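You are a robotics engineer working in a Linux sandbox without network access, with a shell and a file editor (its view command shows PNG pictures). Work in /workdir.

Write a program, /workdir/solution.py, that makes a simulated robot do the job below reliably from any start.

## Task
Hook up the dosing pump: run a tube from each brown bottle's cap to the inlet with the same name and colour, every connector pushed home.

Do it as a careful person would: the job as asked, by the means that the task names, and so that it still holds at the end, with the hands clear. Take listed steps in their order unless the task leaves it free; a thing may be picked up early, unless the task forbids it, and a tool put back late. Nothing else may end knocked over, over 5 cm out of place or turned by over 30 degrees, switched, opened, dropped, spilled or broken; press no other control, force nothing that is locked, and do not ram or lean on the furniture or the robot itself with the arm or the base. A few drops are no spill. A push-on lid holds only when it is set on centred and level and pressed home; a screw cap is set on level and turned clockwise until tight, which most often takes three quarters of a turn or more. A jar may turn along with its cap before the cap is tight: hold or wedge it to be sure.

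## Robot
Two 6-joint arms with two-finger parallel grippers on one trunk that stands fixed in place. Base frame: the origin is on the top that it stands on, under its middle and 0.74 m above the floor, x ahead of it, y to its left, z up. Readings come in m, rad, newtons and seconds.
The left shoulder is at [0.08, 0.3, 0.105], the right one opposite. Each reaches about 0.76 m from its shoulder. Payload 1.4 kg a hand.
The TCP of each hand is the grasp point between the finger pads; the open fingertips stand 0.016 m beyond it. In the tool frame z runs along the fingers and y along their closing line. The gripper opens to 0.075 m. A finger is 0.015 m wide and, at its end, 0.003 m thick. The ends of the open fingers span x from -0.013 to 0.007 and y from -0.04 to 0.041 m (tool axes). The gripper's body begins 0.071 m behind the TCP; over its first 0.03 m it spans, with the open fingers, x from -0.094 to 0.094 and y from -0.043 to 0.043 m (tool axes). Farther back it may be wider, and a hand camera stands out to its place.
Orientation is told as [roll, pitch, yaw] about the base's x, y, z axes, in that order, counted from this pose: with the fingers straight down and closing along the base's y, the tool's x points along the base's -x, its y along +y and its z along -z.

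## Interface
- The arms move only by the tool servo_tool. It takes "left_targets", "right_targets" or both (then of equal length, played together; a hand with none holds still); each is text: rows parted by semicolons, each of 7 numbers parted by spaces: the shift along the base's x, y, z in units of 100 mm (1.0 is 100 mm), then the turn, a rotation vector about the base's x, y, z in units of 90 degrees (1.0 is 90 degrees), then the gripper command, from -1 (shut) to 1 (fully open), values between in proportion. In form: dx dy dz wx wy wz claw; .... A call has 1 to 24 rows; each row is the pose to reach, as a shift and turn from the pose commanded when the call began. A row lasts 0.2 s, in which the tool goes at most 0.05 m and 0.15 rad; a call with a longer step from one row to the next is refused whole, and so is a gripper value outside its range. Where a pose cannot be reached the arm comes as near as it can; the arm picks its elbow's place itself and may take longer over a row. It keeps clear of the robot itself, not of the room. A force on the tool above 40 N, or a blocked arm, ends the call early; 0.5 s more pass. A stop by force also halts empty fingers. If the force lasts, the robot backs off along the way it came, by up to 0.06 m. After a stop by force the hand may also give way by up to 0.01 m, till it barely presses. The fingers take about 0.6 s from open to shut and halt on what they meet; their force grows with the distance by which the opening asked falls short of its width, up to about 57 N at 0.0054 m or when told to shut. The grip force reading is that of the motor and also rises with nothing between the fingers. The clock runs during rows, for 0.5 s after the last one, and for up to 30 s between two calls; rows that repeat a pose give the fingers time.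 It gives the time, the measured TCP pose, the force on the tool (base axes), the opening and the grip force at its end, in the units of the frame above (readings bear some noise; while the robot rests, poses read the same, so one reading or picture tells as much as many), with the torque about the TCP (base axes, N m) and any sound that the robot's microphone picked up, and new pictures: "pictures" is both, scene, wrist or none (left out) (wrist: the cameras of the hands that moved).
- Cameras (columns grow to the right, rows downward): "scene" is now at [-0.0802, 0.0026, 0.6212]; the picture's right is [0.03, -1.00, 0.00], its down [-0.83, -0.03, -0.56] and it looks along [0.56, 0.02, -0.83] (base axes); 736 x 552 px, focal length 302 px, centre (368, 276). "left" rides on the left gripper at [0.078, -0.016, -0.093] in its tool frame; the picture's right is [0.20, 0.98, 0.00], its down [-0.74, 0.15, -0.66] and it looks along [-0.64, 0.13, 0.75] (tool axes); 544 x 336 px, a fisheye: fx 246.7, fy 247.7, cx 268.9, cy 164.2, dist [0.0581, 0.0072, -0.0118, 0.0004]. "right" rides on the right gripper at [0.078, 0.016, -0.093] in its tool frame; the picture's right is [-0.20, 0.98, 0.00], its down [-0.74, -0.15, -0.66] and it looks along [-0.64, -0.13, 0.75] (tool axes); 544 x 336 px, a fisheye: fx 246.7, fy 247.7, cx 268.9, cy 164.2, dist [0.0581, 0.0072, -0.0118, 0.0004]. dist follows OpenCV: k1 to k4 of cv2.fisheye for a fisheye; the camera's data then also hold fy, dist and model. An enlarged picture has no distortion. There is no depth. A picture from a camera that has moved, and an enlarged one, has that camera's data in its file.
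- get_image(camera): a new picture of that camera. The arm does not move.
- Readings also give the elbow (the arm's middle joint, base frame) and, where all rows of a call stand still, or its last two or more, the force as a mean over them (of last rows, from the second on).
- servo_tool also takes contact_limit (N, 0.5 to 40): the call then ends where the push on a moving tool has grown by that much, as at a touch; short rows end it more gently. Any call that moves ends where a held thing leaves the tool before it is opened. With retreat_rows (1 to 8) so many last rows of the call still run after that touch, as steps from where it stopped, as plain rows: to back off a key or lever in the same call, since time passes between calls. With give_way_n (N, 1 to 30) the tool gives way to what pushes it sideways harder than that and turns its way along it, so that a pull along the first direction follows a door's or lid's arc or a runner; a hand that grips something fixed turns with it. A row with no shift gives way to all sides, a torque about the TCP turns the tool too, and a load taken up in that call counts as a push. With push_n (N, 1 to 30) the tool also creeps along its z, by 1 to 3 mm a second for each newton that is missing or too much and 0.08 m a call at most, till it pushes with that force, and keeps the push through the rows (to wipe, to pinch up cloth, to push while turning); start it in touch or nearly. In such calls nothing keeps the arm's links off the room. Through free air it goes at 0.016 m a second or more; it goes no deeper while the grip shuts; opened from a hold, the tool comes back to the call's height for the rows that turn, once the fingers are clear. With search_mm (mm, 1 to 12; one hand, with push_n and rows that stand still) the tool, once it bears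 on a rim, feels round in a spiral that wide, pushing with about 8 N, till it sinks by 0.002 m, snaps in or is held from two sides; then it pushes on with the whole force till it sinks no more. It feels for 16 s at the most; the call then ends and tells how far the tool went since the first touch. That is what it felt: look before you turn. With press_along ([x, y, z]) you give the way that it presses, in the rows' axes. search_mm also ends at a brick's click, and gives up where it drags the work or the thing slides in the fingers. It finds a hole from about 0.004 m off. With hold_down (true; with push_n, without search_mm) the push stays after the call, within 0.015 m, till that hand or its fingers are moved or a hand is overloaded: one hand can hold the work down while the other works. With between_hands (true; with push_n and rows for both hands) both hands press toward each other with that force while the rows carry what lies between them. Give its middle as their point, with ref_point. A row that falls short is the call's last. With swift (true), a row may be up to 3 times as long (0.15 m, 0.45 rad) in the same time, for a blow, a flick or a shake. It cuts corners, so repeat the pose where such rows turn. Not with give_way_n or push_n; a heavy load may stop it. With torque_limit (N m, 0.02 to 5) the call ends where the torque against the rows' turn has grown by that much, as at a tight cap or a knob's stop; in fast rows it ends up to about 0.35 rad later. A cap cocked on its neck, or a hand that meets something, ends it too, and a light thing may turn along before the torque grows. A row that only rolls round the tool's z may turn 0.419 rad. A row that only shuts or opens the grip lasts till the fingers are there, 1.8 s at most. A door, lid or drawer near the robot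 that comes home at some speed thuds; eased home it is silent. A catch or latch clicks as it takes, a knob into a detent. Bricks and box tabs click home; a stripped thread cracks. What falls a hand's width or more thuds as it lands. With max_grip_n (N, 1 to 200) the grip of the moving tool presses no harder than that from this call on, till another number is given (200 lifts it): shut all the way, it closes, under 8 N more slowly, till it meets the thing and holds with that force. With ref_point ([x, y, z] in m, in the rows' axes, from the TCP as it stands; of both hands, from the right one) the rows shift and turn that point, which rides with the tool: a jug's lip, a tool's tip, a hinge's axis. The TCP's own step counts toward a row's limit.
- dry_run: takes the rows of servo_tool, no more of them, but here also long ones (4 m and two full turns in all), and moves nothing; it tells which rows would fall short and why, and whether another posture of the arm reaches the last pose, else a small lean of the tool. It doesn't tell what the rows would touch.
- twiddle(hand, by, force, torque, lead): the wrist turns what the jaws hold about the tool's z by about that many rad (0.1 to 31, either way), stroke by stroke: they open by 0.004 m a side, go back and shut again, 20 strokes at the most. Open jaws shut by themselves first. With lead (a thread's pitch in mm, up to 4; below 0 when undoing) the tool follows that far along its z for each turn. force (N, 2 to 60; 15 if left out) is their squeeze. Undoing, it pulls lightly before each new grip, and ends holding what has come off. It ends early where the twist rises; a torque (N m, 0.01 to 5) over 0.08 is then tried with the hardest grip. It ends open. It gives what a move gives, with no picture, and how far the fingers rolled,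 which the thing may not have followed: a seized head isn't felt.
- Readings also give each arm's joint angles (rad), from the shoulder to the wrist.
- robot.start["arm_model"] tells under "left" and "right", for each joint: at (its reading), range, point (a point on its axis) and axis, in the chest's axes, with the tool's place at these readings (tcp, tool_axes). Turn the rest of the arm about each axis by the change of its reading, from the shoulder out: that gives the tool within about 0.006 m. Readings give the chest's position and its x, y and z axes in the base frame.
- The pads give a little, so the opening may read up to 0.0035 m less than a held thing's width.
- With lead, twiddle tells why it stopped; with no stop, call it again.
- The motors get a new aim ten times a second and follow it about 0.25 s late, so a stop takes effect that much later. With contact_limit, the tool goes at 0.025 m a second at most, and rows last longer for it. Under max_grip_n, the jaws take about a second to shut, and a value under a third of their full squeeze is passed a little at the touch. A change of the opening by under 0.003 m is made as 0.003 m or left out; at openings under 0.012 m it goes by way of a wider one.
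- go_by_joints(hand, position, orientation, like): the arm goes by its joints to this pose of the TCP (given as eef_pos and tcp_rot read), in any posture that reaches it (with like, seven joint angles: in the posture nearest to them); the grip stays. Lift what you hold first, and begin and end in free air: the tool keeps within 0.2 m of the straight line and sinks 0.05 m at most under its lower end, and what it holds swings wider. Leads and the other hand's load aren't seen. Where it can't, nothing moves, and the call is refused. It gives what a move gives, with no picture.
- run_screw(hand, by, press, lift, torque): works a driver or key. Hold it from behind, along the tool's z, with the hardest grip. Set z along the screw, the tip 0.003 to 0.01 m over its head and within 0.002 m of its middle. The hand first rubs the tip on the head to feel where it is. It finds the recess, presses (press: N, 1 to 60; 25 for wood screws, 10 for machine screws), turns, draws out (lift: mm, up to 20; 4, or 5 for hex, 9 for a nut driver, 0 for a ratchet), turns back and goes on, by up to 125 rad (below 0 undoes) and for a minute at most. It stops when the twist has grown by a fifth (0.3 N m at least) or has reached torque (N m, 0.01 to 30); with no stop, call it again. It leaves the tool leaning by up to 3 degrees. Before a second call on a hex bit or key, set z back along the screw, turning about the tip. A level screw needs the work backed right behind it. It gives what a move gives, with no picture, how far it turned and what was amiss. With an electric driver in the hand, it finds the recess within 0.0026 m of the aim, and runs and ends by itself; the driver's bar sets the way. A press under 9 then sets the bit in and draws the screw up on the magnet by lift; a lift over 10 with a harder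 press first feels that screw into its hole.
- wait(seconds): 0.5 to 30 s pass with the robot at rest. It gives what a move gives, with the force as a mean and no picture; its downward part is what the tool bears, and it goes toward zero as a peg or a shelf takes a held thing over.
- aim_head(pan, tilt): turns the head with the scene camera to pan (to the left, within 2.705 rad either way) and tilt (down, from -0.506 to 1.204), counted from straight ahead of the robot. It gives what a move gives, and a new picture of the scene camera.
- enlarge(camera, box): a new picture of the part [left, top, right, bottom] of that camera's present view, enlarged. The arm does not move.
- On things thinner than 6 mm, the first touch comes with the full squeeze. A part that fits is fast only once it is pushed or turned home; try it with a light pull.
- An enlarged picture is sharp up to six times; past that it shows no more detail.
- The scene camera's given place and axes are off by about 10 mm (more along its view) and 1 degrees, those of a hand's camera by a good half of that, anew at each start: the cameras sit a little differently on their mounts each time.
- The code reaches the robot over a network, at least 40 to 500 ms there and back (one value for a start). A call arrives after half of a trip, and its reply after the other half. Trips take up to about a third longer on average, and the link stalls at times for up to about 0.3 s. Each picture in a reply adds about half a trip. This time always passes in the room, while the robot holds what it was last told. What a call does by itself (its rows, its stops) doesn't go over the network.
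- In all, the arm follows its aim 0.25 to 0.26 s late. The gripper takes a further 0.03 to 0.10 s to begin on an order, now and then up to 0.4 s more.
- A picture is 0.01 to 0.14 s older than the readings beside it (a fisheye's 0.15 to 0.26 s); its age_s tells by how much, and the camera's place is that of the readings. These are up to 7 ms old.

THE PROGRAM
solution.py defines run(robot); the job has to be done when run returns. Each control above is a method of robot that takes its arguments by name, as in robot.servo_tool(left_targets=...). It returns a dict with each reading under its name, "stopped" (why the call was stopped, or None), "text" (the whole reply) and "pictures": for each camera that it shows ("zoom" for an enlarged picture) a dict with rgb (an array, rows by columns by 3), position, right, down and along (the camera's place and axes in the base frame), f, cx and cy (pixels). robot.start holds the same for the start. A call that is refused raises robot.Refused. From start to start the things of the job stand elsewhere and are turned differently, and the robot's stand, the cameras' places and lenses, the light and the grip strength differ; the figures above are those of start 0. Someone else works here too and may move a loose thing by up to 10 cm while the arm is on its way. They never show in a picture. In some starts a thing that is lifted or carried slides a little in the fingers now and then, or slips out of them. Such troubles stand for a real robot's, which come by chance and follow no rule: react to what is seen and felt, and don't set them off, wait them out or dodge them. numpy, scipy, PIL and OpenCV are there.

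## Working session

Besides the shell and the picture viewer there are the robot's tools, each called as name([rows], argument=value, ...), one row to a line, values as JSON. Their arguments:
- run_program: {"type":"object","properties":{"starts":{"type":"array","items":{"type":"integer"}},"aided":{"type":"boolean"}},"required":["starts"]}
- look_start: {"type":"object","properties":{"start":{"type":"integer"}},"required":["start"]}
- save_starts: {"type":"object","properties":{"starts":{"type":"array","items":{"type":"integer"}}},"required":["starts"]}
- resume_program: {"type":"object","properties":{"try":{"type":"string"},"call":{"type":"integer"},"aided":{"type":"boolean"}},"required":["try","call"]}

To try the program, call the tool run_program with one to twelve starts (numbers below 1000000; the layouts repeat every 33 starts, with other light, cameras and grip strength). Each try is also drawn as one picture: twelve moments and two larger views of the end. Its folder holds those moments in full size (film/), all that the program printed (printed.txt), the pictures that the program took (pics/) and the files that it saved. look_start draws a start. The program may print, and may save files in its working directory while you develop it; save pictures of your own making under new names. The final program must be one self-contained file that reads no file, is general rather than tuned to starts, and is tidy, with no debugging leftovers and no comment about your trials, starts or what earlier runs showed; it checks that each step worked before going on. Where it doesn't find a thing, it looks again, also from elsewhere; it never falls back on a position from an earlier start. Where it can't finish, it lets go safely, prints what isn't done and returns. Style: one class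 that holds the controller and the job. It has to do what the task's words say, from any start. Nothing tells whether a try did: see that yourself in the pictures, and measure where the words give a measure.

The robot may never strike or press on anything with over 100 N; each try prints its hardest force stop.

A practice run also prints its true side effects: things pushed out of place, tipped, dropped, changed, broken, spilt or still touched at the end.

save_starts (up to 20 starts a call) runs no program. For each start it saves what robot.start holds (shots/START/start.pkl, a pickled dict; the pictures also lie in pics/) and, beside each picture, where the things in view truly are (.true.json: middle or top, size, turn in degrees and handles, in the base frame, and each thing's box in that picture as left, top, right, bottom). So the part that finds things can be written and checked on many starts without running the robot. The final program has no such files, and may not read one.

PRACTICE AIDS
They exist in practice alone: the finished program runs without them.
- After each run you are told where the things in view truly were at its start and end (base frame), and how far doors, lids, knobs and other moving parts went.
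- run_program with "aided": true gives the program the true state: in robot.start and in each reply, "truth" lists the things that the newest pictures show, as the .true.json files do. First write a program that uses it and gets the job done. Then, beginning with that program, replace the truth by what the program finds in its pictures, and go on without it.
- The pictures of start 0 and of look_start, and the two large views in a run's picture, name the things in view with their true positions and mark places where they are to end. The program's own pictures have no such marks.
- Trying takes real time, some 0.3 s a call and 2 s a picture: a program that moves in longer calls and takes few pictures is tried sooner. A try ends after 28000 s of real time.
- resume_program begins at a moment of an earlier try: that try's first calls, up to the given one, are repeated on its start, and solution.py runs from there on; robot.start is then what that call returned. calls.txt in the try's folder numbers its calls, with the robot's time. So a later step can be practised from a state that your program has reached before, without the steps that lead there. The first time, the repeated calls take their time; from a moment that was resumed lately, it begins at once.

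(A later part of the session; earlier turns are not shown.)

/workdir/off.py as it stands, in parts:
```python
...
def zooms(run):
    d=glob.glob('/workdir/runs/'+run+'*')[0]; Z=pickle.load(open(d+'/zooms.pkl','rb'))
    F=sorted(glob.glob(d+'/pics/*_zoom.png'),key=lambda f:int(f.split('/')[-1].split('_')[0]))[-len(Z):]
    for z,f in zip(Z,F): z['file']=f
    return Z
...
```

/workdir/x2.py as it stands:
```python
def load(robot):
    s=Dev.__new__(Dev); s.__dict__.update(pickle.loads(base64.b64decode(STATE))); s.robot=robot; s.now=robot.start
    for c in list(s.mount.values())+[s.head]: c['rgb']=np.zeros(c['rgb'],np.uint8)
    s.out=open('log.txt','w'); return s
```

```bash
cd /workdir && cat src/7_plug.py src/8_job.py; cat dev.py; cat sm.py; cat lg.sh
```

```text
    # ---------------------------------------------------------------- swinging a connector round

    def wanted_angle(self, hand, socket):
        """Close to its base an arm has room only for a spigot that points nearly along the fingers."""
        distance = np.linalg.norm((socket["place"] - self.arm_base(hand))[:2])
        return np.radians(np.interp(distance, (0.115, 0.16, 0.22), (9, 16, 20)))

    def swing(self, hand, lean):
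        """Draws the spigot against the rack in a loose grip, so that the connector turns in the fingers."""
        other, wall = OTHER[hand], self.lane[hand] + 0.018 * UP
        self.rise(HANDS)
        goals = {hand: [self.reach(hand, wall + [0.07, 0.0, 0.1], FINGERS_DOWN, FINGER_CORNER)]}
        if self.held[other]:
            goals[other] = [self.standby(other, wall[1])]
        self.go(goals, pace=0.7)
        self.go({hand: [self.reach(hand, wall + [0.04, 0.0, 0.04], FINGERS_DOWN, FINGER_CORNER)]})
        self.settle(hand, wall + 0.035 * AHEAD, FINGERS_DOWN, FINGER_CORNER)
        if not self.holds(hand):
            return
        self.go({hand: [self.reach(hand, wall - 0.01 * AHEAD, FINGERS_DOWN, FINGER_CORNER)]},
                pace=0.25, contact_limit=3)
        met = self.where(hand, FINGER_CORNER)[0]
        self.grip(hand, 0.0, max_grip_n=1)
        aim, height = self.joints(hand), wall[2]
        steps = [(3, 0.0), (5, 0.0)] + [(5, a) for a in np.linspace(0, lean, 1 + int(np.ceil(lean / 0.16)))[1:]]
        for count, (force, angle) in enumerate(steps + [(2, lean)]):
            corner = self.where(hand, FINGER_CORNER)
            height += 0.7 * (wall[2] + min(count, 2) * 0.001 - corner[2])
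            R = self.turn(angle * LEFT) @ FINGERS_DOWN
            q = self.joints_for(hand, np.array([max(corner[0], met - 0.02), wall[1], height]) - R @ FINGER_CORNER, R)
            q = q + self.yielding(hand, q, FINGER_CORNER + 0.003 * UP, -force * AHEAD)
            regrip = {"max_grip_n": 200} if count == len(steps) else {}
            stopped = self.play({hand: [aim, q]}, pace=0.5, rest=3, **regrip)
            aim = self.joints(hand) if stopped else q
            if not self.holds(hand):
                break
        self.play({hand: [aim, self.reach(hand, wall + [0.05, 0.0, 0.03], FINGERS_DOWN, FINGER_CORNER)]},
                  pace=0.7, max_grip_n=200)
        self.go({hand: [self.reach(hand, wall + [0.08, 0.0, 0.08], FINGERS_DOWN, FINGER_CORNER)]}, rest=1)

    # ---------------------------------------------------------------- plugging in

    def plug_axes(self, hand, azimuth, normal):
        """Tool axes that point the held spigot into a hole, with the camera toward this azimuth."""
        axis = self.held[hand]["axis"]
        across = self.unit(np.cross(axis, AHEAD))
        beside = self.unit(np.cross(-normal, self.heading(azimuth)))
        return np.c_[-normal, beside, np.cross(-normal, beside)] @ np.array([axis, across, np.cross(axis, across)])

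    def plug_azimuth(self, hand, socket):
        """The way to face that leaves the joints, the bench and the robot itself the most room for the push."""
        tip, options = self.held[hand]["tip"], []
        for azimuth in np.radians(np.arange(120, 241, 10)):
            R = self.plug_axes(hand, azimuth, UP)
            p = socket["place"] - 0.009 * UP - R @ tip
            q = self.joints_for(hand, p + self.bias[hand] + 0.012 * UP, R)
            if self.joint_room(q) > -0.1:
                loaded = q + self.yielding(hand, q, tip, -26 * UP)
                room = self.clearance(hand, p + 0.012 * UP, R, 0.03)
                score = (min(self.joint_room(q), 0.2) + 10 * min(room, 0.012)
                         - 2 * np.linalg.norm(self.chain(hand, loaded)[0] - p) - 0.03 * abs(azimuth - np.pi))
                options.append((score, azimuth, q, loaded))
        options.sort(key=lambda option: -option[0])
        for _, azimuth, q, loaded in options:
            track = [self.chain(hand, x)[:2] for x in (*np.linspace(self.joints(hand), q, 5), loaded)]
            text = self.call("dry_run", **{hand + "_targets": self.rows(hand, track)})["text"]
            if not re.search(r"short: row [\d, ]*5", text):
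                return azimuth
        return options[0][1] if options else None

    def press(self, hand, aim, R, force):
        """One step toward pressing the spigot down with this force, the tool kept at R; returns the new command."""
        J = self.jacobian(hand, self.joints(hand), self.held[hand]["tip"])
        twist = np.r_[0, 0, 0, 0.7 * self.turn_of(R @ self.pose(hand)[1].T)]
        step = (1.1 * J[:3].T @ (self.force(hand) - force * UP) / JOINT_STIFFNESS
                + np.linalg.solve(J.T @ J + 1e-4 * np.eye(6), J.T @ twist))
        stopped = self.play({hand: [aim, aim + step]}, pace=0.35, rest=2)
        return self.joints(hand) if stopped else aim + step

    def locate(self, hand, socket, hole, span):
        """Sights the hole; returns it as the readings will tell it once the spigot is there, and its seen axis."""
        seen = self.sight(hand, socket, hole, span)
        if seen is None:
            return None
        tip = self.where(hand, self.held[hand]["tip"])
        return tip + self.turn(np.cross(seen[1], UP)) @ (seen[0] - tip), seen[1]

    def align(self, hand, socket, azimuth):
        """Finds the hole from ever nearer; a touch just beyond it tells how far the spigot reaches."""
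        held, hole, normal = self.held[hand], socket["place"] + self.bias[hand], UP
        beyond = -0.008 * self.heading(azimuth)
        for offset, span in ((0.045 * UP, 0.055), (0.018 * UP, 0.028), (0.008 * UP + beyond, 0.025)):
            R = self.plug_axes(hand, azimuth, normal)
            self.settle(hand, hole + offset, R, held["tip"], offset[2] / 8)
            if not self.holds(hand):
                return None
            if span > 0.04 and self.inspect(hand) and held["angle"] > self.wanted_angle(hand, socket) + 0.14:
                held["swung"] = False
                return None
            seen = self.locate(hand, socket, hole, span)
            if not seen:
                return None
            hole, normal = seen[0], self.unit(normal + seen[1] * 3)
        seen = self.bear_down(hand, hole - 0.01 * UP + beyond, R, held["tip"]) and self.sight(hand, socket, hole, 0.025)
        if not seen:
            return None
        lens = self.mount[hand]["place"] + self.lens[hand]
        eye, tip = self.where(hand, lens), self.where(hand, held["tip"])
        held["tip"] = lens + (held["tip"] - lens) * ((seen[0] - eye) @ normal) / ((tip - eye) @ normal)
        return seen[0], self.plug_axes(hand, azimuth, normal)

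    def push_home(self, hand, R):
        """Pushes with growing force till the connector snaps in or proves to stand on the rim, and eases off."""
        tip, q = self.held[hand]["tip"], self.joints(hand)
        aim, rim = q + self.yielding(hand, q, tip, -self.force(hand)), self.where(hand, tip)[2]
        self.sounds = ""
        for force in (6, 11, 15, 18, 21, 24, 27, 30, 33):
            aim = self.press(hand, aim, R, force)
            if "snap" in self.sounds or not self.holds(hand) or (force >= 18 and rim - self.where(hand, tip)[2] < 0.004):
                break
        while self.holds(hand) and force > 1:
            force = max(min(force, self.force(hand)[2]) - 8, 1)
            aim = self.press(hand, aim, R, force)
        return "snap" in self.sounds

    def insert(self, hand, socket, hole, R):
        """Sets the spigot on the hole and pushes it home; where it meets the rim, it tries again."""
        tip, rim = self.held[hand]["tip"], self.where(hand, self.held[hand]["tip"])[2]
        for nudge in (0.0, 0.0, 0.001, -0.001):
            self.shift(hand, (rim + 0.01 - self.where(hand, tip)[2]) * UP)
            self.settle(hand, hole * FLAT + (rim + 0.006) * UP, R, tip)
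            seen = self.holds(hand) and self.locate(hand, socket, hole, 0.025)
            if not seen:
                return False
            hole = seen[0]
            spot = hole * FLAT + nudge * self.unit(R[:, 0] * FLAT)
            self.settle(hand, spot + (rim + 0.003) * UP, R, tip, 0.0004)
            for depth in (0.002, 0.0025, 0.003):
                self.go({hand: [self.reach(hand, spot + (rim - depth) * UP, R, tip)]}, pace=0.5, rest=1)
                if np.linalg.norm((self.where(hand, tip) - spot)[:2]) < 0.0008 or self.force(hand)[2] > 4:
                    break
            if self.push_home(hand, R):
                return True
        return False

    def plug(self, hand, socket):
        """Plugs the held connector into a socket and draws the hand back."""
        other, place, tip = OTHER[hand], socket["place"] + self.bias[hand], self.held[hand]["tip"]
        self.rise(HANDS)
        goals = {hand: [self.upright(hand, place + [0.11, 0.0, 0.1], -AHEAD)]}
        if self.held[other]:
            goals[other] = [self.standby(other, socket["place"][1])]
        else:
            self.park([other])
        self.go(goals, pace=0.7)
        azimuth = self.plug_azimuth(hand, socket)
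        if azimuth is None:
            self.held[hand]["proper"] = False
            return
        R = self.plug_axes(hand, azimuth, UP)
        above = [self.reach(hand, place + offset, R, tip) for offset in ([0.09, 0.0, 0.08], [0.02, 0.0, 0.07])]
        self.go({hand: above}, pace=0.7)
        aligned = self.align(hand, socket, azimuth)
        if aligned and self.insert(hand, socket, *aligned):
            socket["plugged"] = True
            self.obstacles.append((socket["place"], LEFT, (0.0, 0.0), BARREL_RADIUS, socket["place"][2] + 0.03))
            self.held[hand] = None
            self.grip(hand, 0.03)
        self.shift(hand, 0.025 * UP, pace=0.4)
        self.go({hand: above[::-1]}, pace=0.7)

    # ---------------------------------------------------------------- the job

    def misses_near(self, connector):
        return sum(np.linalg.norm(c["middle"] - connector["middle"]) < 0.02 for c in self.misses)

    def take_first_end(self):
        """Takes an end of a free tube, one near the bottles if there is room for the hand."""
        self.park(HANDS)
        self.survey()
        for proper in (True, False):
            options = [(grasp["score"] - 0.05 * c["middle"][0] - 0.02 * self.misses_near(c), hand, c)
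                       for c in self.lying for hand in HANDS if (c["middle"][1] - self.middle) * SIDE[hand] > -0.05
                       for grasp in [self.best_grasp(hand, c, proper)] if grasp]
            if options:
                _, hand, connector = max(options, key=lambda option: option[0])
                if not self.pick(hand, connector, proper):
                    self.misses.append(connector)
                return
        raise RuntimeError("no free tube is within reach")

    def take_second_end(self, hand):
        """Takes the other end of the tube that the other hand holds; after two misses it starts afresh."""
        other, holder = OTHER[hand], self.held[OTHER[hand]]
        connector = self.find_other_end(other, afresh=holder["misses"] > 0)
        if connector and self.pick(hand, connector):
            if self.share_a_tube():
                self.spare = list(self.lying)
                return
            self.say("the hands do not hold the same tube")
            self.put_down(hand)
        holder["misses"] += 1 if connector else 2
        if holder["misses"] > 2:
            self.put_down(other)

    def take_loose_end(self, hand):
        """Takes up again the end that has left this hand while the other end is plugged in."""
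        self.park(HANDS)
        self.survey()
        loose = [c for c in self.lying if self.nearest(self.spare, c["middle"])[1] > 0.01]
        connector = self.nearest(loose, self.last_held[hand])[0]
        if not (connector and self.best_grasp(hand, connector, False)):
            raise RuntimeError("a tube's loose end is out of reach")
        self.pick(hand, connector, False)

    def ready_connector(self, hand, socket):
        """Swings the held connector to the angle that its socket needs, or lays it down for a better grip."""
        held, wanted = self.held[hand], self.wanted_angle(hand, socket)
        lean = (np.radians(30) - wanted) / 0.84
        for attempt in range(3):
            self.swing(hand, min(lean, 0.6))
            if not (self.holds(hand) and self.inspect(hand)):
                break
            if held["angle"] < wanted + np.radians(5):
                held["swung"] = True
                return
            lean += min(held["angle"] - wanted, 0.15)
        self.put_down(hand)

    def step(self, ends):
        """Does the next thing that this pair of sockets needs, going by what the hands hold."""
        open_ends = [hand for hand, socket in ends.items() if not socket["plugged"]]
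        empty = [hand for hand in open_ends if not self.holds(hand)]
        awry = [hand for hand in open_ends if self.held[hand] and not self.held[hand]["proper"]]
        unready = [hand for hand in open_ends if self.held[hand] and not self.held[hand]["swung"]]
        if len(empty) == 2:
            self.take_first_end()
        elif awry:
            self.put_down(awry[0])
        elif empty and len(open_ends) == 2:
            self.take_second_end(empty[0])
        elif empty:
            self.take_loose_end(empty[0])
        elif unready:
            self.ready_connector(unready[0], ends[unready[0]])
        else:
            self.plug(open_ends[0], ends[open_ends[0]])

    def hook_up(self, cap, inlet):
        """Runs a tube from a cap to its inlet; the inlet comes first."""
        cap_hand = "left" if cap["place"][1] > inlet["place"][1] else "right"
        for _ in range(24):
            if cap["plugged"] and inlet["plugged"]:
                return
            self.step({OTHER[cap_hand]: inlet, cap_hand: cap})
        raise RuntimeError("a tube could not be hooked up")

    def prepare(self):
        self.park(HANDS)
        self.find_sockets()
        self.map_bench()
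        self.survey()
        for hand in HANDS:
            self.calibrate_lens(hand)
            self.find_lane(hand)
            self.park([hand])
        self.pairs.sort(key=lambda pair: (abs(pair[0]["place"][1] - self.middle) > 0.205, pair[0]["place"][1]))

    def finish(self):
        for hand in HANDS:
            self.put_down(hand)
        self.park(HANDS)
        missing = sum(not (cap["plugged"] and inlet["plugged"]) for cap, inlet in self.pairs) if self.pairs else 4
        self.say(f"not done: {missing} of the four tubes are not hooked up" if missing else "all tubes are hooked up")

    def run(self):
        try:
            self.prepare()
            for cap, inlet in self.pairs:
                self.hook_up(cap, inlet)
        except (RuntimeError, self.robot.Refused) as trouble:
            self.say(f"giving up: {trouble}")
        self.finish()


def run(robot):
    PumpHookup(robot).run()


# ================= development wrapper =================
import pickle, traceback, base64, time
np.set_printoptions(precision=4,suppress=True,linewidth=200)
ZOOMS=[]
STATE=None
STOP_AFTER=None
def r1(x,n=1): return float(round(x,n))
def mm(v): return '('+' '.join('%.1f'%(x*1e3) for x in v)+')'
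class Dev(PumpHookup):
    n=0; truth=None; steps=0; depth=0
    def log(s,*a): print('%4d %5.0f'%(s.n,s.now['time']),*a,file=s.out,flush=True)
    def say(s,m): s.log('SAY',m); print(m)
    def call(s,control,**k):
        r=super().call(control,**k)
        s.n+=1
        if control=='enlarge':
            h=k['camera']; ZOOMS.append(dict(n=s.n,h=h,pose=None if h=='scene' else s.pose(h),lens=s.lens.get(h),width=s.now.get(h+'_width'),caller=[f.name for f in traceback.extract_stack() if f.name in ('sight','inspect','pick','survey','calibrate_lens','find_sockets')][-1:],pic={a:b for a,b in r['pictures']['zoom'].items() if a!='rgb'},truth=r.get('truth')))
            pickle.dump(ZOOMS,open('zooms.pkl','wb'))
        if r.get('truth'): s.truth=r['truth']
        if r.get('stopped') and 'as much as was asked' not in r['stopped']: s.log('STOP',r['stopped'][:140])
        for l in r['text'].splitlines():
            if l.startswith('heard') or 'short' in l or 'first touch' in l: s.log('   TXT',l.replace('hand out of reach, approached as far as the arm can','').replace('(1 is at the shoulder)','')[:150])
        if control=='servo_tool':
            f=[np.linalg.norm(s.force(h)) for h in HANDS]; w=[x.name for x in traceback.extract_stack()]
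            if max(f)>6 and not {'press','swing'}&set(w): s.log('   FORCE',s.force('left'),s.force('right'),[x for x in w if x not in('call','play','go','run','step','hook_up','<module>','shift') and x[0]!='_' and 'run_' not in x][-3:])
        return r
    def tc(s,place):
        C=[t for t in s.truth or [] if t['name']=='tube connector']
        if not C: return ''
        t=min(C,key=lambda t:np.linalg.norm(np.array(t['centre'])-place)); return 'true %s yaw %s tilt %s'%(mm(t['centre']),t['yaw'],t['tilt'])
    def survey(s,*a):
        m=super().survey(*a); s.log('survey',' '.join('%s%s%d/%.1f'%('*' if any(c is x for x in m) else '',mm(c['middle'][:2]),np.degrees(np.arctan2(c['axis'][1],c['axis'][0])),c['fit']) for c in s.lying)); return m
    def sight(s,hand,socket,guess,span):
        r=super().sight(hand,socket,guess,span); s.log('  sight',hand,socket['kind'],'guess',mm(guess),r and (mm(r[0]-guess),np.degrees(r[1][:2]).round(1).tolist())); return r
    def inspect(s,hand):
        r=super().inspect(hand); h=s.held[hand]; s.log('  inspect',hand,r,r and (mm(h['middle']),r1(np.degrees(h['angle'])),r1(np.degrees(h['axis'][1])),r1(h['fit'],2)),'w',s.now[hand+'_width']); return r
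    def held_connector(s,cam):
        r=super().held_connector(cam)
        if not r or r['fit']<0.5: s.log('  poor held fit',r)
        return r
    def pick(s,hand,c,proper=True):
        g=s.best_grasp(hand,c,proper); s.log('pick',hand,mm(c['middle']),proper,'score %.4f open %.3f roll %.2f'%(g['score'],g['opening'],g['axes'][2,1]))
        r=super().pick(hand,c,proper); s.log('  ->',r,'w',s.now[hand+'_width']); return r
    def grasp_pose(s,c,g):
        s.gp=super().grasp_pose(c,g); return s.gp
    def grip(s,hand,opening,**k):
        if k.get('max_grip_n')==200: s.log('  closing; apex off',mm(s.where(hand,FINGER_APEX)-s.gp[0]),'z %.1f'%((s.where(hand,FINGER_APEX)[2]-s.bias[hand][2])*1e3),'F',s.force(hand))
        super().grip(hand,opening,**k)
        if k.get('max_grip_n')==200 and not 0.008<s.now[hand+'_width']<0.0128:
            s.log('  bad width',s.now[hand+'_width'],s.now[hand+'_finger_force']); s.hand_view(hand,s.where(hand,FINGER_APEX),0.03)
    def play(s,paths,**k):
        r=super().play(paths,**k)
        if getattr(s,'swinging',None) and (k.get('rest')==3 or 'contact_limit' in k):
            h=s.swinging; s.log('    corner',mm(s.where(h,FINGER_CORNER)-s.lane[h]),'F',s.force(h),'w',s.now[h+'_width'])
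        return r
    def swing(s,hand,lean):
        s.log('swing',hand,round(lean,2)); s.swinging=hand; super().swing(hand,lean); s.swinging=None
    def press(s,hand,aim,R,force):
        r=super().press(hand,aim,R,force)
        if s.held[hand]: s.log('    press %.0f'%force,'tip',mm(s.where(hand,s.held[hand]['tip'])-s.hole),'F',s.force(hand),'rot',np.degrees(s.turn_of(s.pose(hand)[1]@R.T)).round(1))
        return r
    def bear_down(s,hand,place,R,point):
        a=s.where(hand,point); r=super().bear_down(hand,place,R,point); s.log('    bear_down',r,'from',mm(a-place),'to',mm(s.where(hand,point)-place),'F',s.force(hand)); return r
    def align(s,hand,socket,az):
        r=super().align(hand,socket,az); h=s.held[hand]
        if r: s.hole=r[0]; s.log('  aligned; tip moved',mm(h['tip']-h['middle']-SPIGOT_TIP*h['axis']),'tip-hole',mm(s.where(hand,h['tip'])-r[0]),'q',s.joints(hand).round(2),s.tc(r[0]))
        return r
    def locate(s,hand,socket,hole,span):
        r=super().locate(hand,socket,hole,span)
        if r: s.spot=r[0]
        if r and span<0.026: s.log('    tip-hole',mm(s.where(hand,s.held[hand]['tip'])-r[0]),s.tc(hole))
        return r
    def push_home(s,hand,R):
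        s.hole=s.where(hand,s.held[hand]['tip']); s.log('    on hole',mm(s.hole-s.spot),'F',s.force(hand)); return super().push_home(hand,R)
    def insert(s,*a):
        r=super().insert(*a); s.log('  insert',r); return r
    def plug_azimuth(s,hand,socket):
        r=super().plug_azimuth(hand,socket); s.log('plug',hand,socket['kind'],mm(socket['place']),'az',r and round(np.degrees(r))); return r
    def lay_out(s,hand): s.log('lay_out',hand); super().lay_out(hand)
    def put_down(s,hand):
        if s.held[hand]: s.log('put_down',hand)
        super().put_down(hand)
    def share_a_tube(s):
        s.sharing=True; r=super().share_a_tube(); s.sharing=False; s.log('share',r); return r
    def shift(s,hand,step,**k):
        r=super().shift(hand,step,**k)
        if getattr(s,'sharing',0) and 'contact_limit' in k: s.log('  span %.3f'%np.linalg.norm(s.where('left')-s.where('right')),s.force('left'),s.force('right'))
        return r
    def find_lane(s,hand):
        super().find_lane(hand); s.log('lane',hand,mm(s.lane[hand]),'bias',mm(s.bias[hand]),'lens',mm(s.lens[hand]))
    def prepare(s):
        if STATE: return
        super().prepare(); s.log('pairs',[(mm(c['place']),mm(i['place']),round(np.degrees(c['hue']))) for c,i in s.pairs])
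    def step(s,ends):
        d={k:v for k,v in s.__dict__.items() if k not in('robot','now','out','truth')}
        small=lambda c:dict(c,rgb=np.broadcast_to(np.zeros(1,np.uint8),c['rgb'].shape).shape)
        d['mount']={h:small(c) for h,c in s.mount.items()}; d['head']=small(s.head)
        pickle.dump(d,open('state_%d.pkl'%s.n,'wb')); s.log('--- step',s.steps)
        if s.now['time']>1700: raise KeyboardInterrupt
        if STOP_AFTER is not None and s.steps>=STOP_AFTER: raise KeyboardInterrupt
        s.steps+=1
        super().step(ends)
def run(robot):
    if STATE:
        s=Dev.__new__(Dev); s.__dict__.update(pickle.loads(base64.b64decode(STATE))); s.robot=robot; s.now=robot.start
        for c in list(s.mount.values())+[s.head]: c['rgb']=np.zeros(c['rgb'],np.uint8)
    else: s=Dev(robot)
    s.out=open('log.txt','w')
    try: s.run()
    except KeyboardInterrupt: print('stopped early')
    except Exception: s.log(traceback.format_exc()); print('CRASH')
# sm.py run: short summary of each start of a batch
import sys,glob,re
for d in sorted(glob.glob('/workdir/runs/'+sys.argv[1]+'*')):
    try: L=open(d+'/log.txt').read().splitlines()
    except Exception: print(d,'no log'); continue
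    out=[]; 
    for l in L:
        m=re.match(r'\s*(\d+)\s+(\d+) (.*)',l)
        if not m: out.append(l[:150]); continue
        n,t,x=m.groups(); x=x.strip(); w=x.split()
        if x.startswith('pick'): out.append('P%s%s'%(w[1][0],'' if 'True' in x else '~'))
        elif x.startswith('-> False'): out.append('MISS@'+n)
        elif x.startswith('lay_out'): out.append('lay')
        elif x.startswith('share False'): out.append('NOSHARE@'+n)
        elif x.startswith('swing'): out.append('S'+w[1][0])
        elif x.startswith('inspect'): out.append(re.search(r"', (-?[\d.]+)",x).group(1).split('.')[0]+'°' if 'True' in x else 'INSPECT?@'+n)
        elif x.startswith('plug'): out.append('[%s %s az%s'%(w[1][0],w[2],w[-1]))
        elif x.startswith('on hole'): out.append('push')
        elif x.startswith('insert'): out.append('OK]'+n if 'True' in x else 'FAIL]@'+n)
        elif x.startswith('sight') and x.endswith('None'): out.append('BLIND@'+n)
        elif x.startswith('SAY'): out.append('"%s"@%s'%(x[4:],n))
        elif x.startswith('put_down'): out.append('PUT%s@%s'%(w[1][0],n))
        elif x.startswith('STOP'): out.append('STOP(%s)@%s'%(x.split(': ')[1][:18],n))
        elif x.startswith('FORCE') or (x.startswith('TXT') and 'snap' not in x and 'would fall' not in x):
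            k='F' if x[0]=='F' else ('heard:'+w[2] if 'heard' in x else 'short')
            if out and out[-1].startswith(k+'@'): out[-1]=out[-1].split('x')[0]+'x%d'%(int((out[-1].split('x')+['1'])[1])+1)
            else: out.append(k+'@'+n)
    print(d.split('/')[-1],'t=%s'%t,' '.join(out)[:int(sys.argv[2]) if len(sys.argv)>2 else 1500]); print()
#!/bin/bash
# lg.sh run-prefix [from-line]
cd /workdir; cut -c1-${W:-230} runs/$1*/log.txt | tail -n +${2:-1}
```

```bash
cd /workdir && python3 sm.py 047 3000; ls runs/047*; ls runs/047_start0 | head -80
```

```text
047_start0 t=1219 Pr lay Pl Sl 17° Sr 23° [l inlet az180 17° push OK]144 [r cap az170 23° push OK]181 Pl lay lay Pr Sr 28° Sr STOP(the held thing lef)@262 "the right hand has lost its connector"@262 Pr NOSHARE@286 "the hands do not hold the same tube"@286 PUTr@286 lay Pr Sr 17° Sl 1° [r inlet az160 17° push OK]383 [l cap az180 1° push OK]417 Pl Pr Sl 10° Sr 23° Sr 16° [l inlet az180 10° push OK]533 [r cap az180 19° push OK]571 Pl "the connector is not where it was seen"@579 MISS@579 Pl "the connector is not where it was seen"@584 MISS@584 Pr "the connector is not where it was seen"@589 MISS@589 Pr Pl Sr 31° Sr 24° Sl 0° [r inlet az180 24° BLIND@688 [r inlet az190 INSPECT?@695 BLIND@696 [r inlet az190 INSPECT?@703 BLIND@704 [r inlet az190 INSPECT?@711 BLIND@712 [r inlet az190 INSPECT?@719 BLIND@720 [r inlet az190 INSPECT?@727 BLIND@728 [r inlet az190 INSPECT?@735 BLIND@736 [r inlet az190 INSPECT?@743 BLIND@744 [r inlet az190 INSPECT?@751 BLIND@752 [r inlet az190 INSPECT?@759 BLIND@760 [r inlet az190 INSPECT?@767 BLIND@768 [r inlet az190 INSPECT?@775 BLIND@776 [r inlet az190 INSPECT?@783 BLIND@784 [r inlet az190 INSPECT?@791 BLIND@792 [r inlet az190 INSPECT?@799 BLIND@800 [r inlet az190 INSPECT?@807 BLIND@808 [r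 inlet az190 INSPECT?@815 BLIND@816 "giving up: a tube could not be hooked up"@818 PUTl@818 short@820 PUTr@823 "not done: 1 of the four tubes are not hooked up"@830

047_start1 t=1146 Pr STOP(the held thing lef)@52 "the right hand has lost its connector"@52 Pr lay Pl Sl 17° Sr 20° [l inlet az200 17° push push OK]188 [r cap az180 20° push OK]228 Pl lay lay Pr Sr 27° Sr 22° Sl 12° [r inlet az170 22° push OK]371 [l cap az160 12° push OK]410 Pl Pr Sl 12° Sr 21° Sr 16° [l inlet az180 12° push F@551 push push push OK]596 [r cap az190 16° push OK]636 Pr Pl Sr 25° Sr 21° Sl 9° STOP(the held thing lef)@735 [r inlet az190 21° push OK]766 "the left hand has lost its connector"@769 Pl~ Sl 17° Sl 11° [l cap az180 11° push OK]860 "all tubes are hooked up"@864

047_start12 t=545 Pr lay Pl "the left hand did not get hold of one barrel"@80 MISS@83 lay Pl Sl 23° Sr 16° [l inlet az200 24° BLIND@148 [l inlet az200 24° BLIND@166 [l inlet az200 24° BLIND@177 [l inlet az200 23° BLIND@188 [l inlet az200 23° BLIND@202 [l inlet az200 23° BLIND@216 [l inlet az200 23° BLIND@230 [l inlet az200 23° BLIND@244 [l inlet az200 24° BLIND@255 [l inlet az200 23° BLIND@266 [l inlet az200 24° BLIND@277 [l inlet az200 23° BLIND@291 [l inlet az200 23° BLIND@305 [l inlet az200 23° BLIND@319 [l inlet az200 23° BLIND@334 [l inlet az200 24° BLIND@350 [l inlet az200 24° BLIND@368 [l inlet az200 24° BLIND@387 [l inlet az200 23° BLIND@404 "giving up: a tube could not be hooked up"@406 PUTl@406 F@408 PUTr@412 "not done: 4 of the four tubes are not hooked up"@419

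047_start4 t=1208 BLIND@12 BLIND@29 Pr Pl Sl STOP(the held thing lef)@79 "the left hand has lost its connector"@81 Pl NOSHARE@102 "the hands do not hold the same tube"@102 PUTl@102 lay Pl STOP(the held thing lef)@134 NOSHARE@136 "the hands do not hold the same tube"@136 PUTl@136 "the left hand has lost its connector"@136 lay Pl Sl STOP(the held thing lef)@170 "the left hand has lost its connector"@172 lay Pl Sl 12° Sr 20° [l inlet az180 13° push OK]265 [r cap az170 20° push OK]302 Pr Pl Sr 77° Sr 36° Sr STOP(the held thing lef)@387 "the right hand has lost its connector"@387 F@390 STOP(the held thing lef)@391 "the left hand has lost its connector"@391 Pr heard:thud@395 lay Pl Sr 28° Sr 23° Sl 2° [r inlet az170 23° push OK]515 [l cap az170 3° push OK]556 Pr Pl Sl 14° Sr 7° [l inlet az180 14° push OK]654 F@659 [r cap az210 7° push OK]694 "giving up: no free tube is within reach"@700 "not done: 1 of the four tubes are not hooked up"@700

047_start5 t=1712 Pl lay lay lay lay lay lay PUTl@101 Pr Pl Sl 45° Sl 37° Sl 24° Sr 9° [l inlet az200 28° Sl INSPECT?@240 PUTl@240 short@242 Pl Sl 7° [l inlet az180 7° push push push push FAIL]@396 [l inlet az180 7° push BLIND@441 FAIL]@441 [l inlet az180 7° push push OK]500 [r cap az180 10° push OK]532 Pr Pl NOSHARE@573 "the hands do not hold the same tube"@573 PUTl@573 lay Pl Sr 20° Sl 24° Sl 18° [r inlet az160 20° push OK]693 [l cap az210 18° push OK]729 Pl lay Pr "the connector is not where it was seen"@758 MISS@758 lay Pr "the connector is not where it was seen"@771 MISS@771 lay lay Pr "the right hand did not get hold of one barrel"@803 MISS@806 PUTl@806 Pl lay lay lay lay Pr Sl 15° Sr 20° [l inlet az220 INSPECT?@918 push OK]952 [r cap az150 21° push OK]988 Pr lay Pl "the connector is not where it was seen"@1019 MISS@1019 lay Pl "the left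 hand did not get hold of one barrel"@1045 MISS@1048 lay lay Pl "the connector is not where it was seen"@1067 MISS@1067 PUTr@1067

047_start7 t=1339 Pl Pr Sl 22° Sr 7° [l inlet az190 22° push OK]127 [r cap az180 8° push push OK]191 Pr Pl Sr 15° Sl 10° [r inlet az160 15° push OK]301 [l cap az160 10° push push OK]360 Pl lay lay lay lay lay lay PUTl@427 Pl Pr Sl 21° Sr STOP(the held thing lef)@496 "the right hand has lost its connector"@496 Pr Sr STOP(the held thing lef)@524 "the right hand has lost its connector"@524 lay lay Pr "the connector is not where it was seen"@547 MISS@547 lay lay lay PUTl@573 Pl lay lay Pr Sl 24° Sr 18° "the left hand has lost its connector"@652 STOP(the held thing lef)@653 heard:thud,@653 "the right hand has lost its connector"@654 Pr Pl heard:thud,@672 Sl 34° Sl 27° Sl 21° Sr 13° [l inlet az210 21° BLIND@777 [l inlet az210 21° BLIND@795 [l inlet az210 21° BLIND@812 [l inlet az210 21° BLIND@828 "giving up: a tube could not be hooked up"@830 PUTl@830 PUTr@836 "not done: 2 of the four tubes are not hooked up"@843

runs/047_start0:
calls.txt
film
film.png
log.txt
pics
printed.txt
solution.py
state_114.pkl
state_147.pkl
state_184.pkl
state_199.pkl
state_235.pkl
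state_264.pkl
state_291.pkl
state_318.pkl
state_332.pkl
state_347.pkl
state_36.pkl
state_386.pkl
state_420.pkl
state_435.pkl
state_455.pkl
state_468.pkl
state_507.pkl
state_53.pkl
state_536.pkl
state_574.pkl
state_579.pkl
state_584.pkl
state_589.pkl
state_605.pkl
state_625.pkl
state_664.pkl
state_682.pkl
state_690.pkl
state_698.pkl
state_706.pkl
state_714.pkl
state_722.pkl
state_730.pkl
state_738.pkl
state_746.pkl
state_754.pkl
state_762.pkl
state_770.pkl
state_778.pkl
state_786.pkl
state_79.pkl
state_794.pkl
state_802.pkl
state_810.pkl
state_95.pkl
zooms.pkl

runs/047_start1:
calls.txt
film
film.png
log.txt
pics
printed.txt
solution.py
state_100.pkl
state_113.pkl
state_130.pkl
state_191.pkl
state_231.pkl
state_250.pkl
state_286.pkl
state_322.pkl
state_338.pkl
state_36.pkl
state_374.pkl
state_413.pkl
state_430.pkl
state_449.pkl
state_463.pkl
state_494.pkl
state_51.pkl
state_52.pkl
state_599.pkl
state_639.pkl
state_662.pkl
state_680.pkl
state_714.pkl
state_73.pkl
state_734.pkl
state_769.pkl
state_790.pkl
state_829.pkl
zooms.pkl

runs/047_start12:
calls.txt
film
film.png
log.txt
pics
printed.txt
solution.py
state_109.pkl
state_124.pkl
state_140.pkl
state_150.pkl
state_168.pkl
state_179.pkl
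state_190.pkl
state_204.pkl
state_218.pkl
state_232.pkl
state_246.pkl
state_257.pkl
state_268.pkl
state_279.pkl
state_293.pkl
state_307.pkl
state_321.pkl
state_336.pkl
state_352.pkl
state_370.pkl
state_38.pkl
state_389.pkl
state_57.pkl
state_83.pkl
zooms.pkl

runs/047_start4:
calls.txt
film
film.png
log.txt
pics
printed.txt
solution.py
state_107.pkl
state_136.pkl
state_166.pkl
state_174.pkl
state_200.pkl
state_217.pkl
state_232.pkl
state_268.pkl
state_305.pkl
state_322.pkl
state_343.pkl
state_389.pkl
state_391.pkl
state_405.pkl
state_42.pkl
state_434.pkl
state_468.pkl
state_481.pkl
state_518.pkl
state_559.pkl
state_56.pkl
state_578.pkl
state_598.pkl
state_612.pkl
state_626.pkl
state_657.pkl
state_697.pkl
state_74.pkl
state_83.pkl
zooms.pkl

runs/047_start5:
calls.txt
film
film.png
log.txt
pics
printed.txt
solution.py
state_1009.pkl
state_1019.pkl
state_1048.pkl
state_106.pkl
state_1073.pkl
state_124.pkl
state_144.pkl
state_198.pkl
state_215.pkl
state_222.pkl
state_247.pkl
state_265.pkl
state_285.pkl
state_36.pkl
state_398.pkl
state_443.pkl
state_503.pkl
state_51.pkl
state_535.pkl
state_551.pkl
state_578.pkl
state_606.pkl
state_622.pkl
state_657.pkl
state_696.pkl
state_732.pkl
state_747.pkl
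state_758.pkl
state_76.pkl
state_771.pkl
state_812.pkl
state_831.pkl
state_856.pkl
state_881.pkl
state_897.pkl
state_913.pkl
state_955.pkl
state_991.pkl
zooms.pkl

runs/047_start7:
calls.txt
film
film.png
log.txt
pics
printed.txt
solution.py
state_130.pkl
state_194.pkl
state_213.pkl
state_232.pkl
state_248.pkl
state_263.pkl
state_304.pkl
state_363.pkl
state_377.pkl
state_40.pkl
state_402.pkl
state_432.pkl
state_447.pkl
state_468.pkl
state_484.pkl
state_498.pkl
state_516.pkl
state_526.pkl
state_54.pkl
state_547.pkl
state_578.pkl
state_594.pkl
state_626.pkl
state_639.pkl
state_652.pkl
state_654.pkl
state_669.pkl
state_688.pkl
state_72.pkl
state_740.pkl
state_757.pkl
state_779.pkl
state_797.pkl
state_814.pkl
state_85.pkl
state_99.pkl
zooms.pkl
calls.txt
film
film.png
log.txt
pics
printed.txt
solution.py
state_114.pkl
state_147.pkl
state_184.pkl
state_199.pkl
state_235.pkl
state_264.pkl
state_291.pkl
state_318.pkl
state_332.pkl
state_347.pkl
state_36.pkl
state_386.pkl
state_420.pkl
state_435.pkl
state_455.pkl
state_468.pkl
state_507.pkl
state_53.pkl
state_536.pkl
state_574.pkl
state_579.pkl
state_584.pkl
state_589.pkl
state_605.pkl
state_625.pkl
state_664.pkl
state_682.pkl
state_690.pkl
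state_698.pkl
state_706.pkl
state_714.pkl
state_722.pkl
state_730.pkl
state_738.pkl
state_746.pkl
state_754.pkl
state_762.pkl
state_770.pkl
state_778.pkl
state_786.pkl
state_79.pkl
state_794.pkl
state_802.pkl
state_810.pkl
state_95.pkl
zooms.pkl
```

View /workdir/runs/047_start1/film.png

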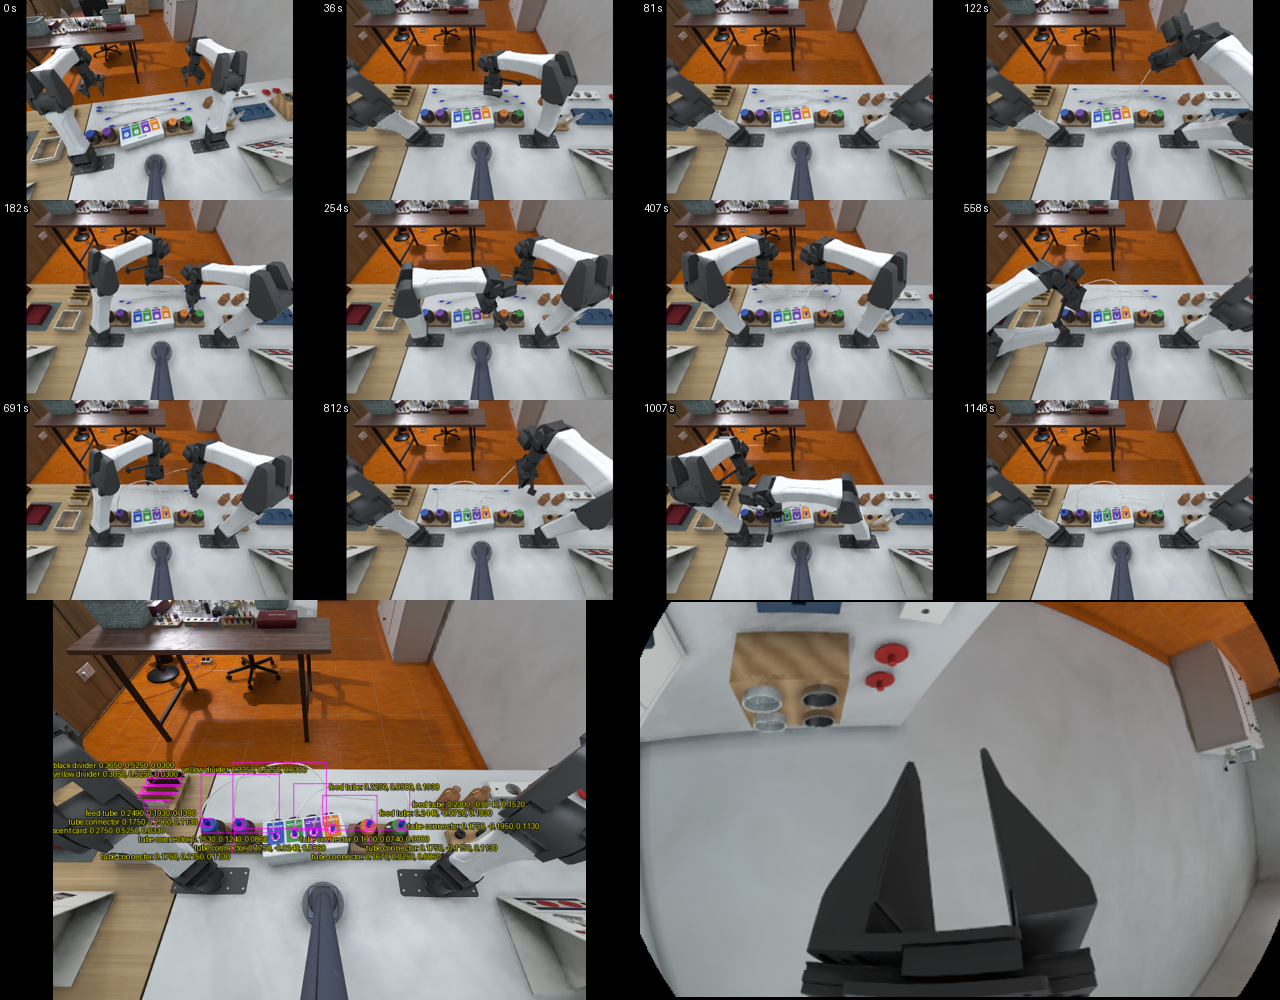

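```bash
cd /workdir && cat zv.py; cat tv.py; cat off.py; cat mk.py; ls runs/047_start1/film; ls runs/047_start1/pics | head; cat runs/047_start1/printed.txt | tail -20
```

```text
# zv.py run cols height sel...: sheet of zooms by call number (a-b ranges) or by caller name, with fits drawn
from off import *
import sys
Z=zooms(sys.argv[1]); ims=[]
def hit(z,s):
    if s[0].isdigit():
        a=[int(x) for x in s.split('-')]; return a[0]<=z['n']<=a[-1]
    return z['caller']==[s]
for z in Z:
    if not any(hit(z,s) for s in sys.argv[4:]): continue
    cam=zcam(z); im=bgr(cam)
    if z['caller']==['inspect']:
        cam=J.in_tool_frame(cam,*z['pose']); r=J.held_connector(cam)
        if r: draw(im,cam,r['middle'],r['axis']); print(z['n'],(r['middle']*1e3).round(1),np.degrees(np.arctan2(r['axis'][0],r['axis'][2])).round(1),round(r['fit'],2))
    cv2.putText(im,'%d %s'%(z['n'],z['h']),(5,30),0,1,(0,0,255),2); ims.append(im)
sheet(ims,int(sys.argv[2]),int(sys.argv[3]))
# tv.py runs...: offline check of the vision on the stored zooms
from off import *
import sys
ims=[]
for run in sys.argv[2:]:
  for z in zooms(run):
    if z['caller']!=[sys.argv[1]]: continue
    cam=zcam(z); im=bgr(cam); t=time.time()
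    if z['caller']==['inspect']:
        cam=J.in_tool_frame(cam,*z['pose']); r=J.held_connector(cam)
        if r: draw(im,cam,r['middle'],r['axis']); print(run,z['n'],(r['middle']*1e3).round(1),np.degrees(np.arctan2(r['axis'][0],r['axis'][2])).round(1),np.degrees(r['axis'][1]).round(1),round(r['fit'],2),round(time.time()-t,1))
        else: print(run,z['n'],None)
    else:
        L=J.lying_connectors(cam,0.006,0.0005 if z['h']=='scene' else 0.005)
        for r in L: draw(im,cam,r['middle'],r['axis'])
        print(run,z['n'],' '.join('(%d %d %.1f)%d/%.2f'%(*(r['middle']*1e3),np.degrees(np.arctan2(r['axis'][1],r['axis'][0])),r['fit']) for r in L),round(time.time()-t,1))
    cv2.putText(im,'%s %d'%(run,z['n']),(135,90),0,1,(0,0,255),2); ims.append(im)
sheet([i[60:400,130:410] if sys.argv[1]=="inspect" else i for i in ims[:24]],8 if sys.argv[1]=="inspect" else 6,280)
import pickle,glob,cv2,numpy as np,time
np.set_printoptions(precision=4,suppress=True,linewidth=170)
G={}
exec(''.join(open(f).read() for f in sorted(glob.glob('/workdir/src/[0-8]*.py'))),G); globals().update(G)
J=PumpHookup.__new__(PumpHookup)
def load(f):
    L=pickle.load(open(f,'rb'))
    for e in L:
        e['pic']['rgb']=cv2.imdecode(e['pic']['png'],1); e['cam']=J.camera_of(e['pic'])
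        e['C']=[(np.array(t['centre']),t['yaw'],t['tilt']) for t in (e['truth'] or []) if t['name']=='tube connector']
    return L
def draw(im,cam,c,a,col=(0,0,255)):
    u=J.unit(np.cross(a,c-cam['place'])); ring=J.circle(24)[:,:2]@np.array([u,np.cross(a,u)])
    for part in CONNECTOR:
        P=J.project(cam,np.concatenate([c+s*a+r*ring for s,r in part])); P=P[ConvexHull(P).vertices]
        cv2.polylines(im,[(P*16).round().astype(np.int32)],True,col,1,cv2.LINE_AA,4)
def bgr(cam): return cam['rgb'][...,::-1].astype(np.uint8).copy()
def sheet(ims,cols,h,out='v/a.png'):
    ims=[cv2.resize(i,None,fx=h/i.shape[0],fy=h/i.shape[0],interpolation=cv2.INTER_AREA)[:h] for i in ims]
    rows=[np.hstack(ims[i:i+cols]) for i in range(0,len(ims),cols)]; w=max(r.shape[1] for r in rows)
    cv2.imwrite(out,np.vstack([np.pad(r,((0,0),(0,w-r.shape[1]),(0,0))) for r in rows]))
def zooms(run):
    d=glob.glob('/workdir/runs/'+run+'*')[0]; Z=pickle.load(open(d+'/zooms.pkl','rb'))
    F=sorted(glob.glob(d+'/pics/*_zoom.png'),key=lambda f:int(f.split('/')[-1].split('_')[0]))[-len(Z):]
    for z,f in zip(Z,F): z['file']=f
    return Z
def zcam(z,lens=True):
    pic=dict(z['pic'],rgb=cv2.imread(z['file'])[...,::-1])
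    return J.camera_of(pic,z['pose'][1]@z['lens'] if z['pose'] and lens else 0.0)
# usage: mk.py [final] [state=path] [stop=n] [extra=file]
import sys,glob,base64
a=dict((x.split('=')+[1])[:2] for x in sys.argv[1:])
s=''.join(open(f).read() for f in sorted(glob.glob('/workdir/src/[0-8]*.py')))
if 'final' not in a:
    d=open('/workdir/dev.py').read()
    if 'state' in a: d=d.replace('STATE=None','STATE=%r'%base64.b64encode(open(a['state'],'rb').read()).decode())
    if 'stop' in a: d=d.replace('STOP_AFTER=None','STOP_AFTER='+a['stop'])
    s+=d
    if 'extra' in a: s+=open(a['extra']).read()
open('/workdir/solution.py','w').write(s); compile(s,'solution.py','exec'); print('built',len(s.split('\n')))
00_0s.png
01_36s.png
02_81s.png
03_122s.png
04_182s.png
05_254s.png
06_407s.png
07_558s.png
08_691s.png
09_812s.png
10_1007s.png
11_1146s.png
000_left.json
000_left.png
000_right.json
000_right.png
000_scene.json
000_scene.png
002_scene.json
002_scene.png
003_zoom.json
003_zoom.png
the right hand has lost its connector
the left hand has lost its connector
all tubes are hooked up
```

```bash
cd /workdir && cat > pm.py <<'E'
# pm.py run: pump pose over time from the truth stored with zooms
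import sys,glob,pickle,numpy as np
for d in sorted(glob.glob('/workdir/runs/'+sys.argv[1]+'*')):
    Z=pickle.load(open(d+'/zooms.pkl','rb')); last={}; out=[]
    for z in Z:
        for t in z['truth'] or []:
            if 'connector' in t['name'] or 'tube' in t['name']: continue
            c=np.array(t.get('centre',t.get('top'))); 
            key=t['name']
            if key not in ('dosing pump',) and 'pump' not in key: continue
            v=np.r_[c[:2]*1e3,t.get('yaw',0)]
            if key not in last or np.abs(v-last[key][0]).max()>1.5: out.append('%s %s..%d %s'%(key,last.get(key,(0,0))[1],z['n'],v.round().astype(int)))
            else: v=last[key][0]
            last[key]=(v,z['n'])
    print(d.split('/')[-1],' | '.join(out))
E
python3 pm.py 047; python3 - <<'E'
import pickle
Z=pickle.load(open('/workdir/runs/047_start0/zooms.pkl','rb'))
for t in Z[0]['truth']: print({k:v for k,v in t.items() if k!='box'})
E
```

```text
047_start0 dosing pump 0..9 [184  49  90] | dosing pump 526..579 [246  60  98]
047_start1 dosing pump 0..9 [170  51  99]
047_start12 dosing pump 0..9 [193  44  90]
047_start4 dosing pump 0..60 [144  46  87]
047_start5 dosing pump 0..9 [235  47  88]
047_start7 dosing pump 0..9 [201  49  90]
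{'name': 'feed tube', 'centre': [0.398, 0.099, 0.003], 'corners': [[0.388, 0.328, 0.006], [0.41, -0.131, 0.006], [0.41, -0.131, 0.006], [0.388, 0.328, 0.006]], 'top_z': 0.006}
{'name': 'tube connector', 'centre': [0.41, -0.148, 0.006], 'size': [0.012, 0.012, 0.036], 'yaw': 3.0, 'tilt': 90, 'foot_top_z': [-0.002, 0.014]}
{'name': 'tube connector', 'centre': [0.387, 0.345, 0.006], 'size': [0.012, 0.012, 0.036], 'yaw': -177.0, 'tilt': 90, 'foot_top_z': [-0.002, 0.014]}
{'name': 'feed tube', 'centre': [0.255, -0.028, 0.004], 'corners': [[0.23, 0.2, 0.006], [0.268, -0.258, 0.006], [0.268, -0.258, 0.006], [0.23, 0.2, 0.006]], 'top_z': 0.006}
{'name': 'tube connector', 'centre': [0.269, -0.275, 0.006], 'size': [0.012, 0.012, 0.036], 'yaw': 2.0, 'tilt': 90, 'foot_top_z': [-0.002, 0.014]}
{'name': 'tube connector', 'centre': [0.227, 0.217, 0.006], 'size': [0.012, 0.012, 0.036], 'yaw': -170.0, 'tilt': 88, 'foot_top_z': [-0.003, 0.015]}
{'name': 'feed tube', 'centre': [0.317, 0.08, 0.003], 'corners': [[0.313, 0.31, 0.006], [0.321, -0.15, 0.006], [0.321, -0.15, 0.006], [0.313, 0.31, 0.006]], 'top_z': 0.006}
{'name': 'tube connector', 'centre': [0.321, -0.167, 0.006], 'size': [0.012, 0.012, 0.036], 'yaw': 1.0, 'tilt': 90, 'foot_top_z': [-0.002, 0.014]}
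{'name': 'tube connector', 'centre': [0.312, 0.327, 0.006], 'size': [0.012, 0.012, 0.036], 'yaw': -179.0, 'tilt': 90, 'foot_top_z': [-0.002, 0.014]}
{'name': 'feed tube', 'centre': [0.251, 0.049, 0.003], 'corners': [[0.234, -0.18, 0.006], [0.234, -0.18, 0.006], [0.27, 0.278, 0.006], [0.27, 0.278, 0.006]], 'top_z': 0.006}
{'name': 'tube connector', 'centre': [0.232, -0.197, 0.006], 'size': [0.012, 0.012, 0.036], 'yaw': -5.0, 'tilt': 90, 'foot_top_z': [-0.002, 0.014]}
{'name': 'tube connector', 'centre': [0.271, 0.295, 0.006], 'size': [0.012, 0.012, 0.036], 'yaw': 176.0, 'tilt': 90, 'foot_top_z': [-0.002, 0.014]}
{'name': 'scent card', 'centre': [0.275, 0.525, 0.033], 'size': [0.085, 0.001, 0.058], 'yaw': 90.0, 'tilt': 0, 'foot_top_z': [0.004, 0.062]}
{'name': 'yellow divider', 'centre': [0.305, 0.525, 0.03], 'size': [0.102, 0.002, 0.036], 'yaw': 90.0, 'tilt': 0, 'foot_top_z': [0.012, 0.048]}
{'name': 'yellow divider', 'centre': [0.335, 0.525, 0.03], 'size': [0.102, 0.002, 0.036], 'yaw': 90.0, 'tilt': 0, 'foot_top_z': [0.012, 0.048]}
{'name': 'black divider', 'centre': [0.365, 0.525, 0.03], 'size': [0.102, 0.002, 0.036], 'yaw': 90.0, 'tilt': 0, 'foot_top_z': [0.012, 0.048]}
```

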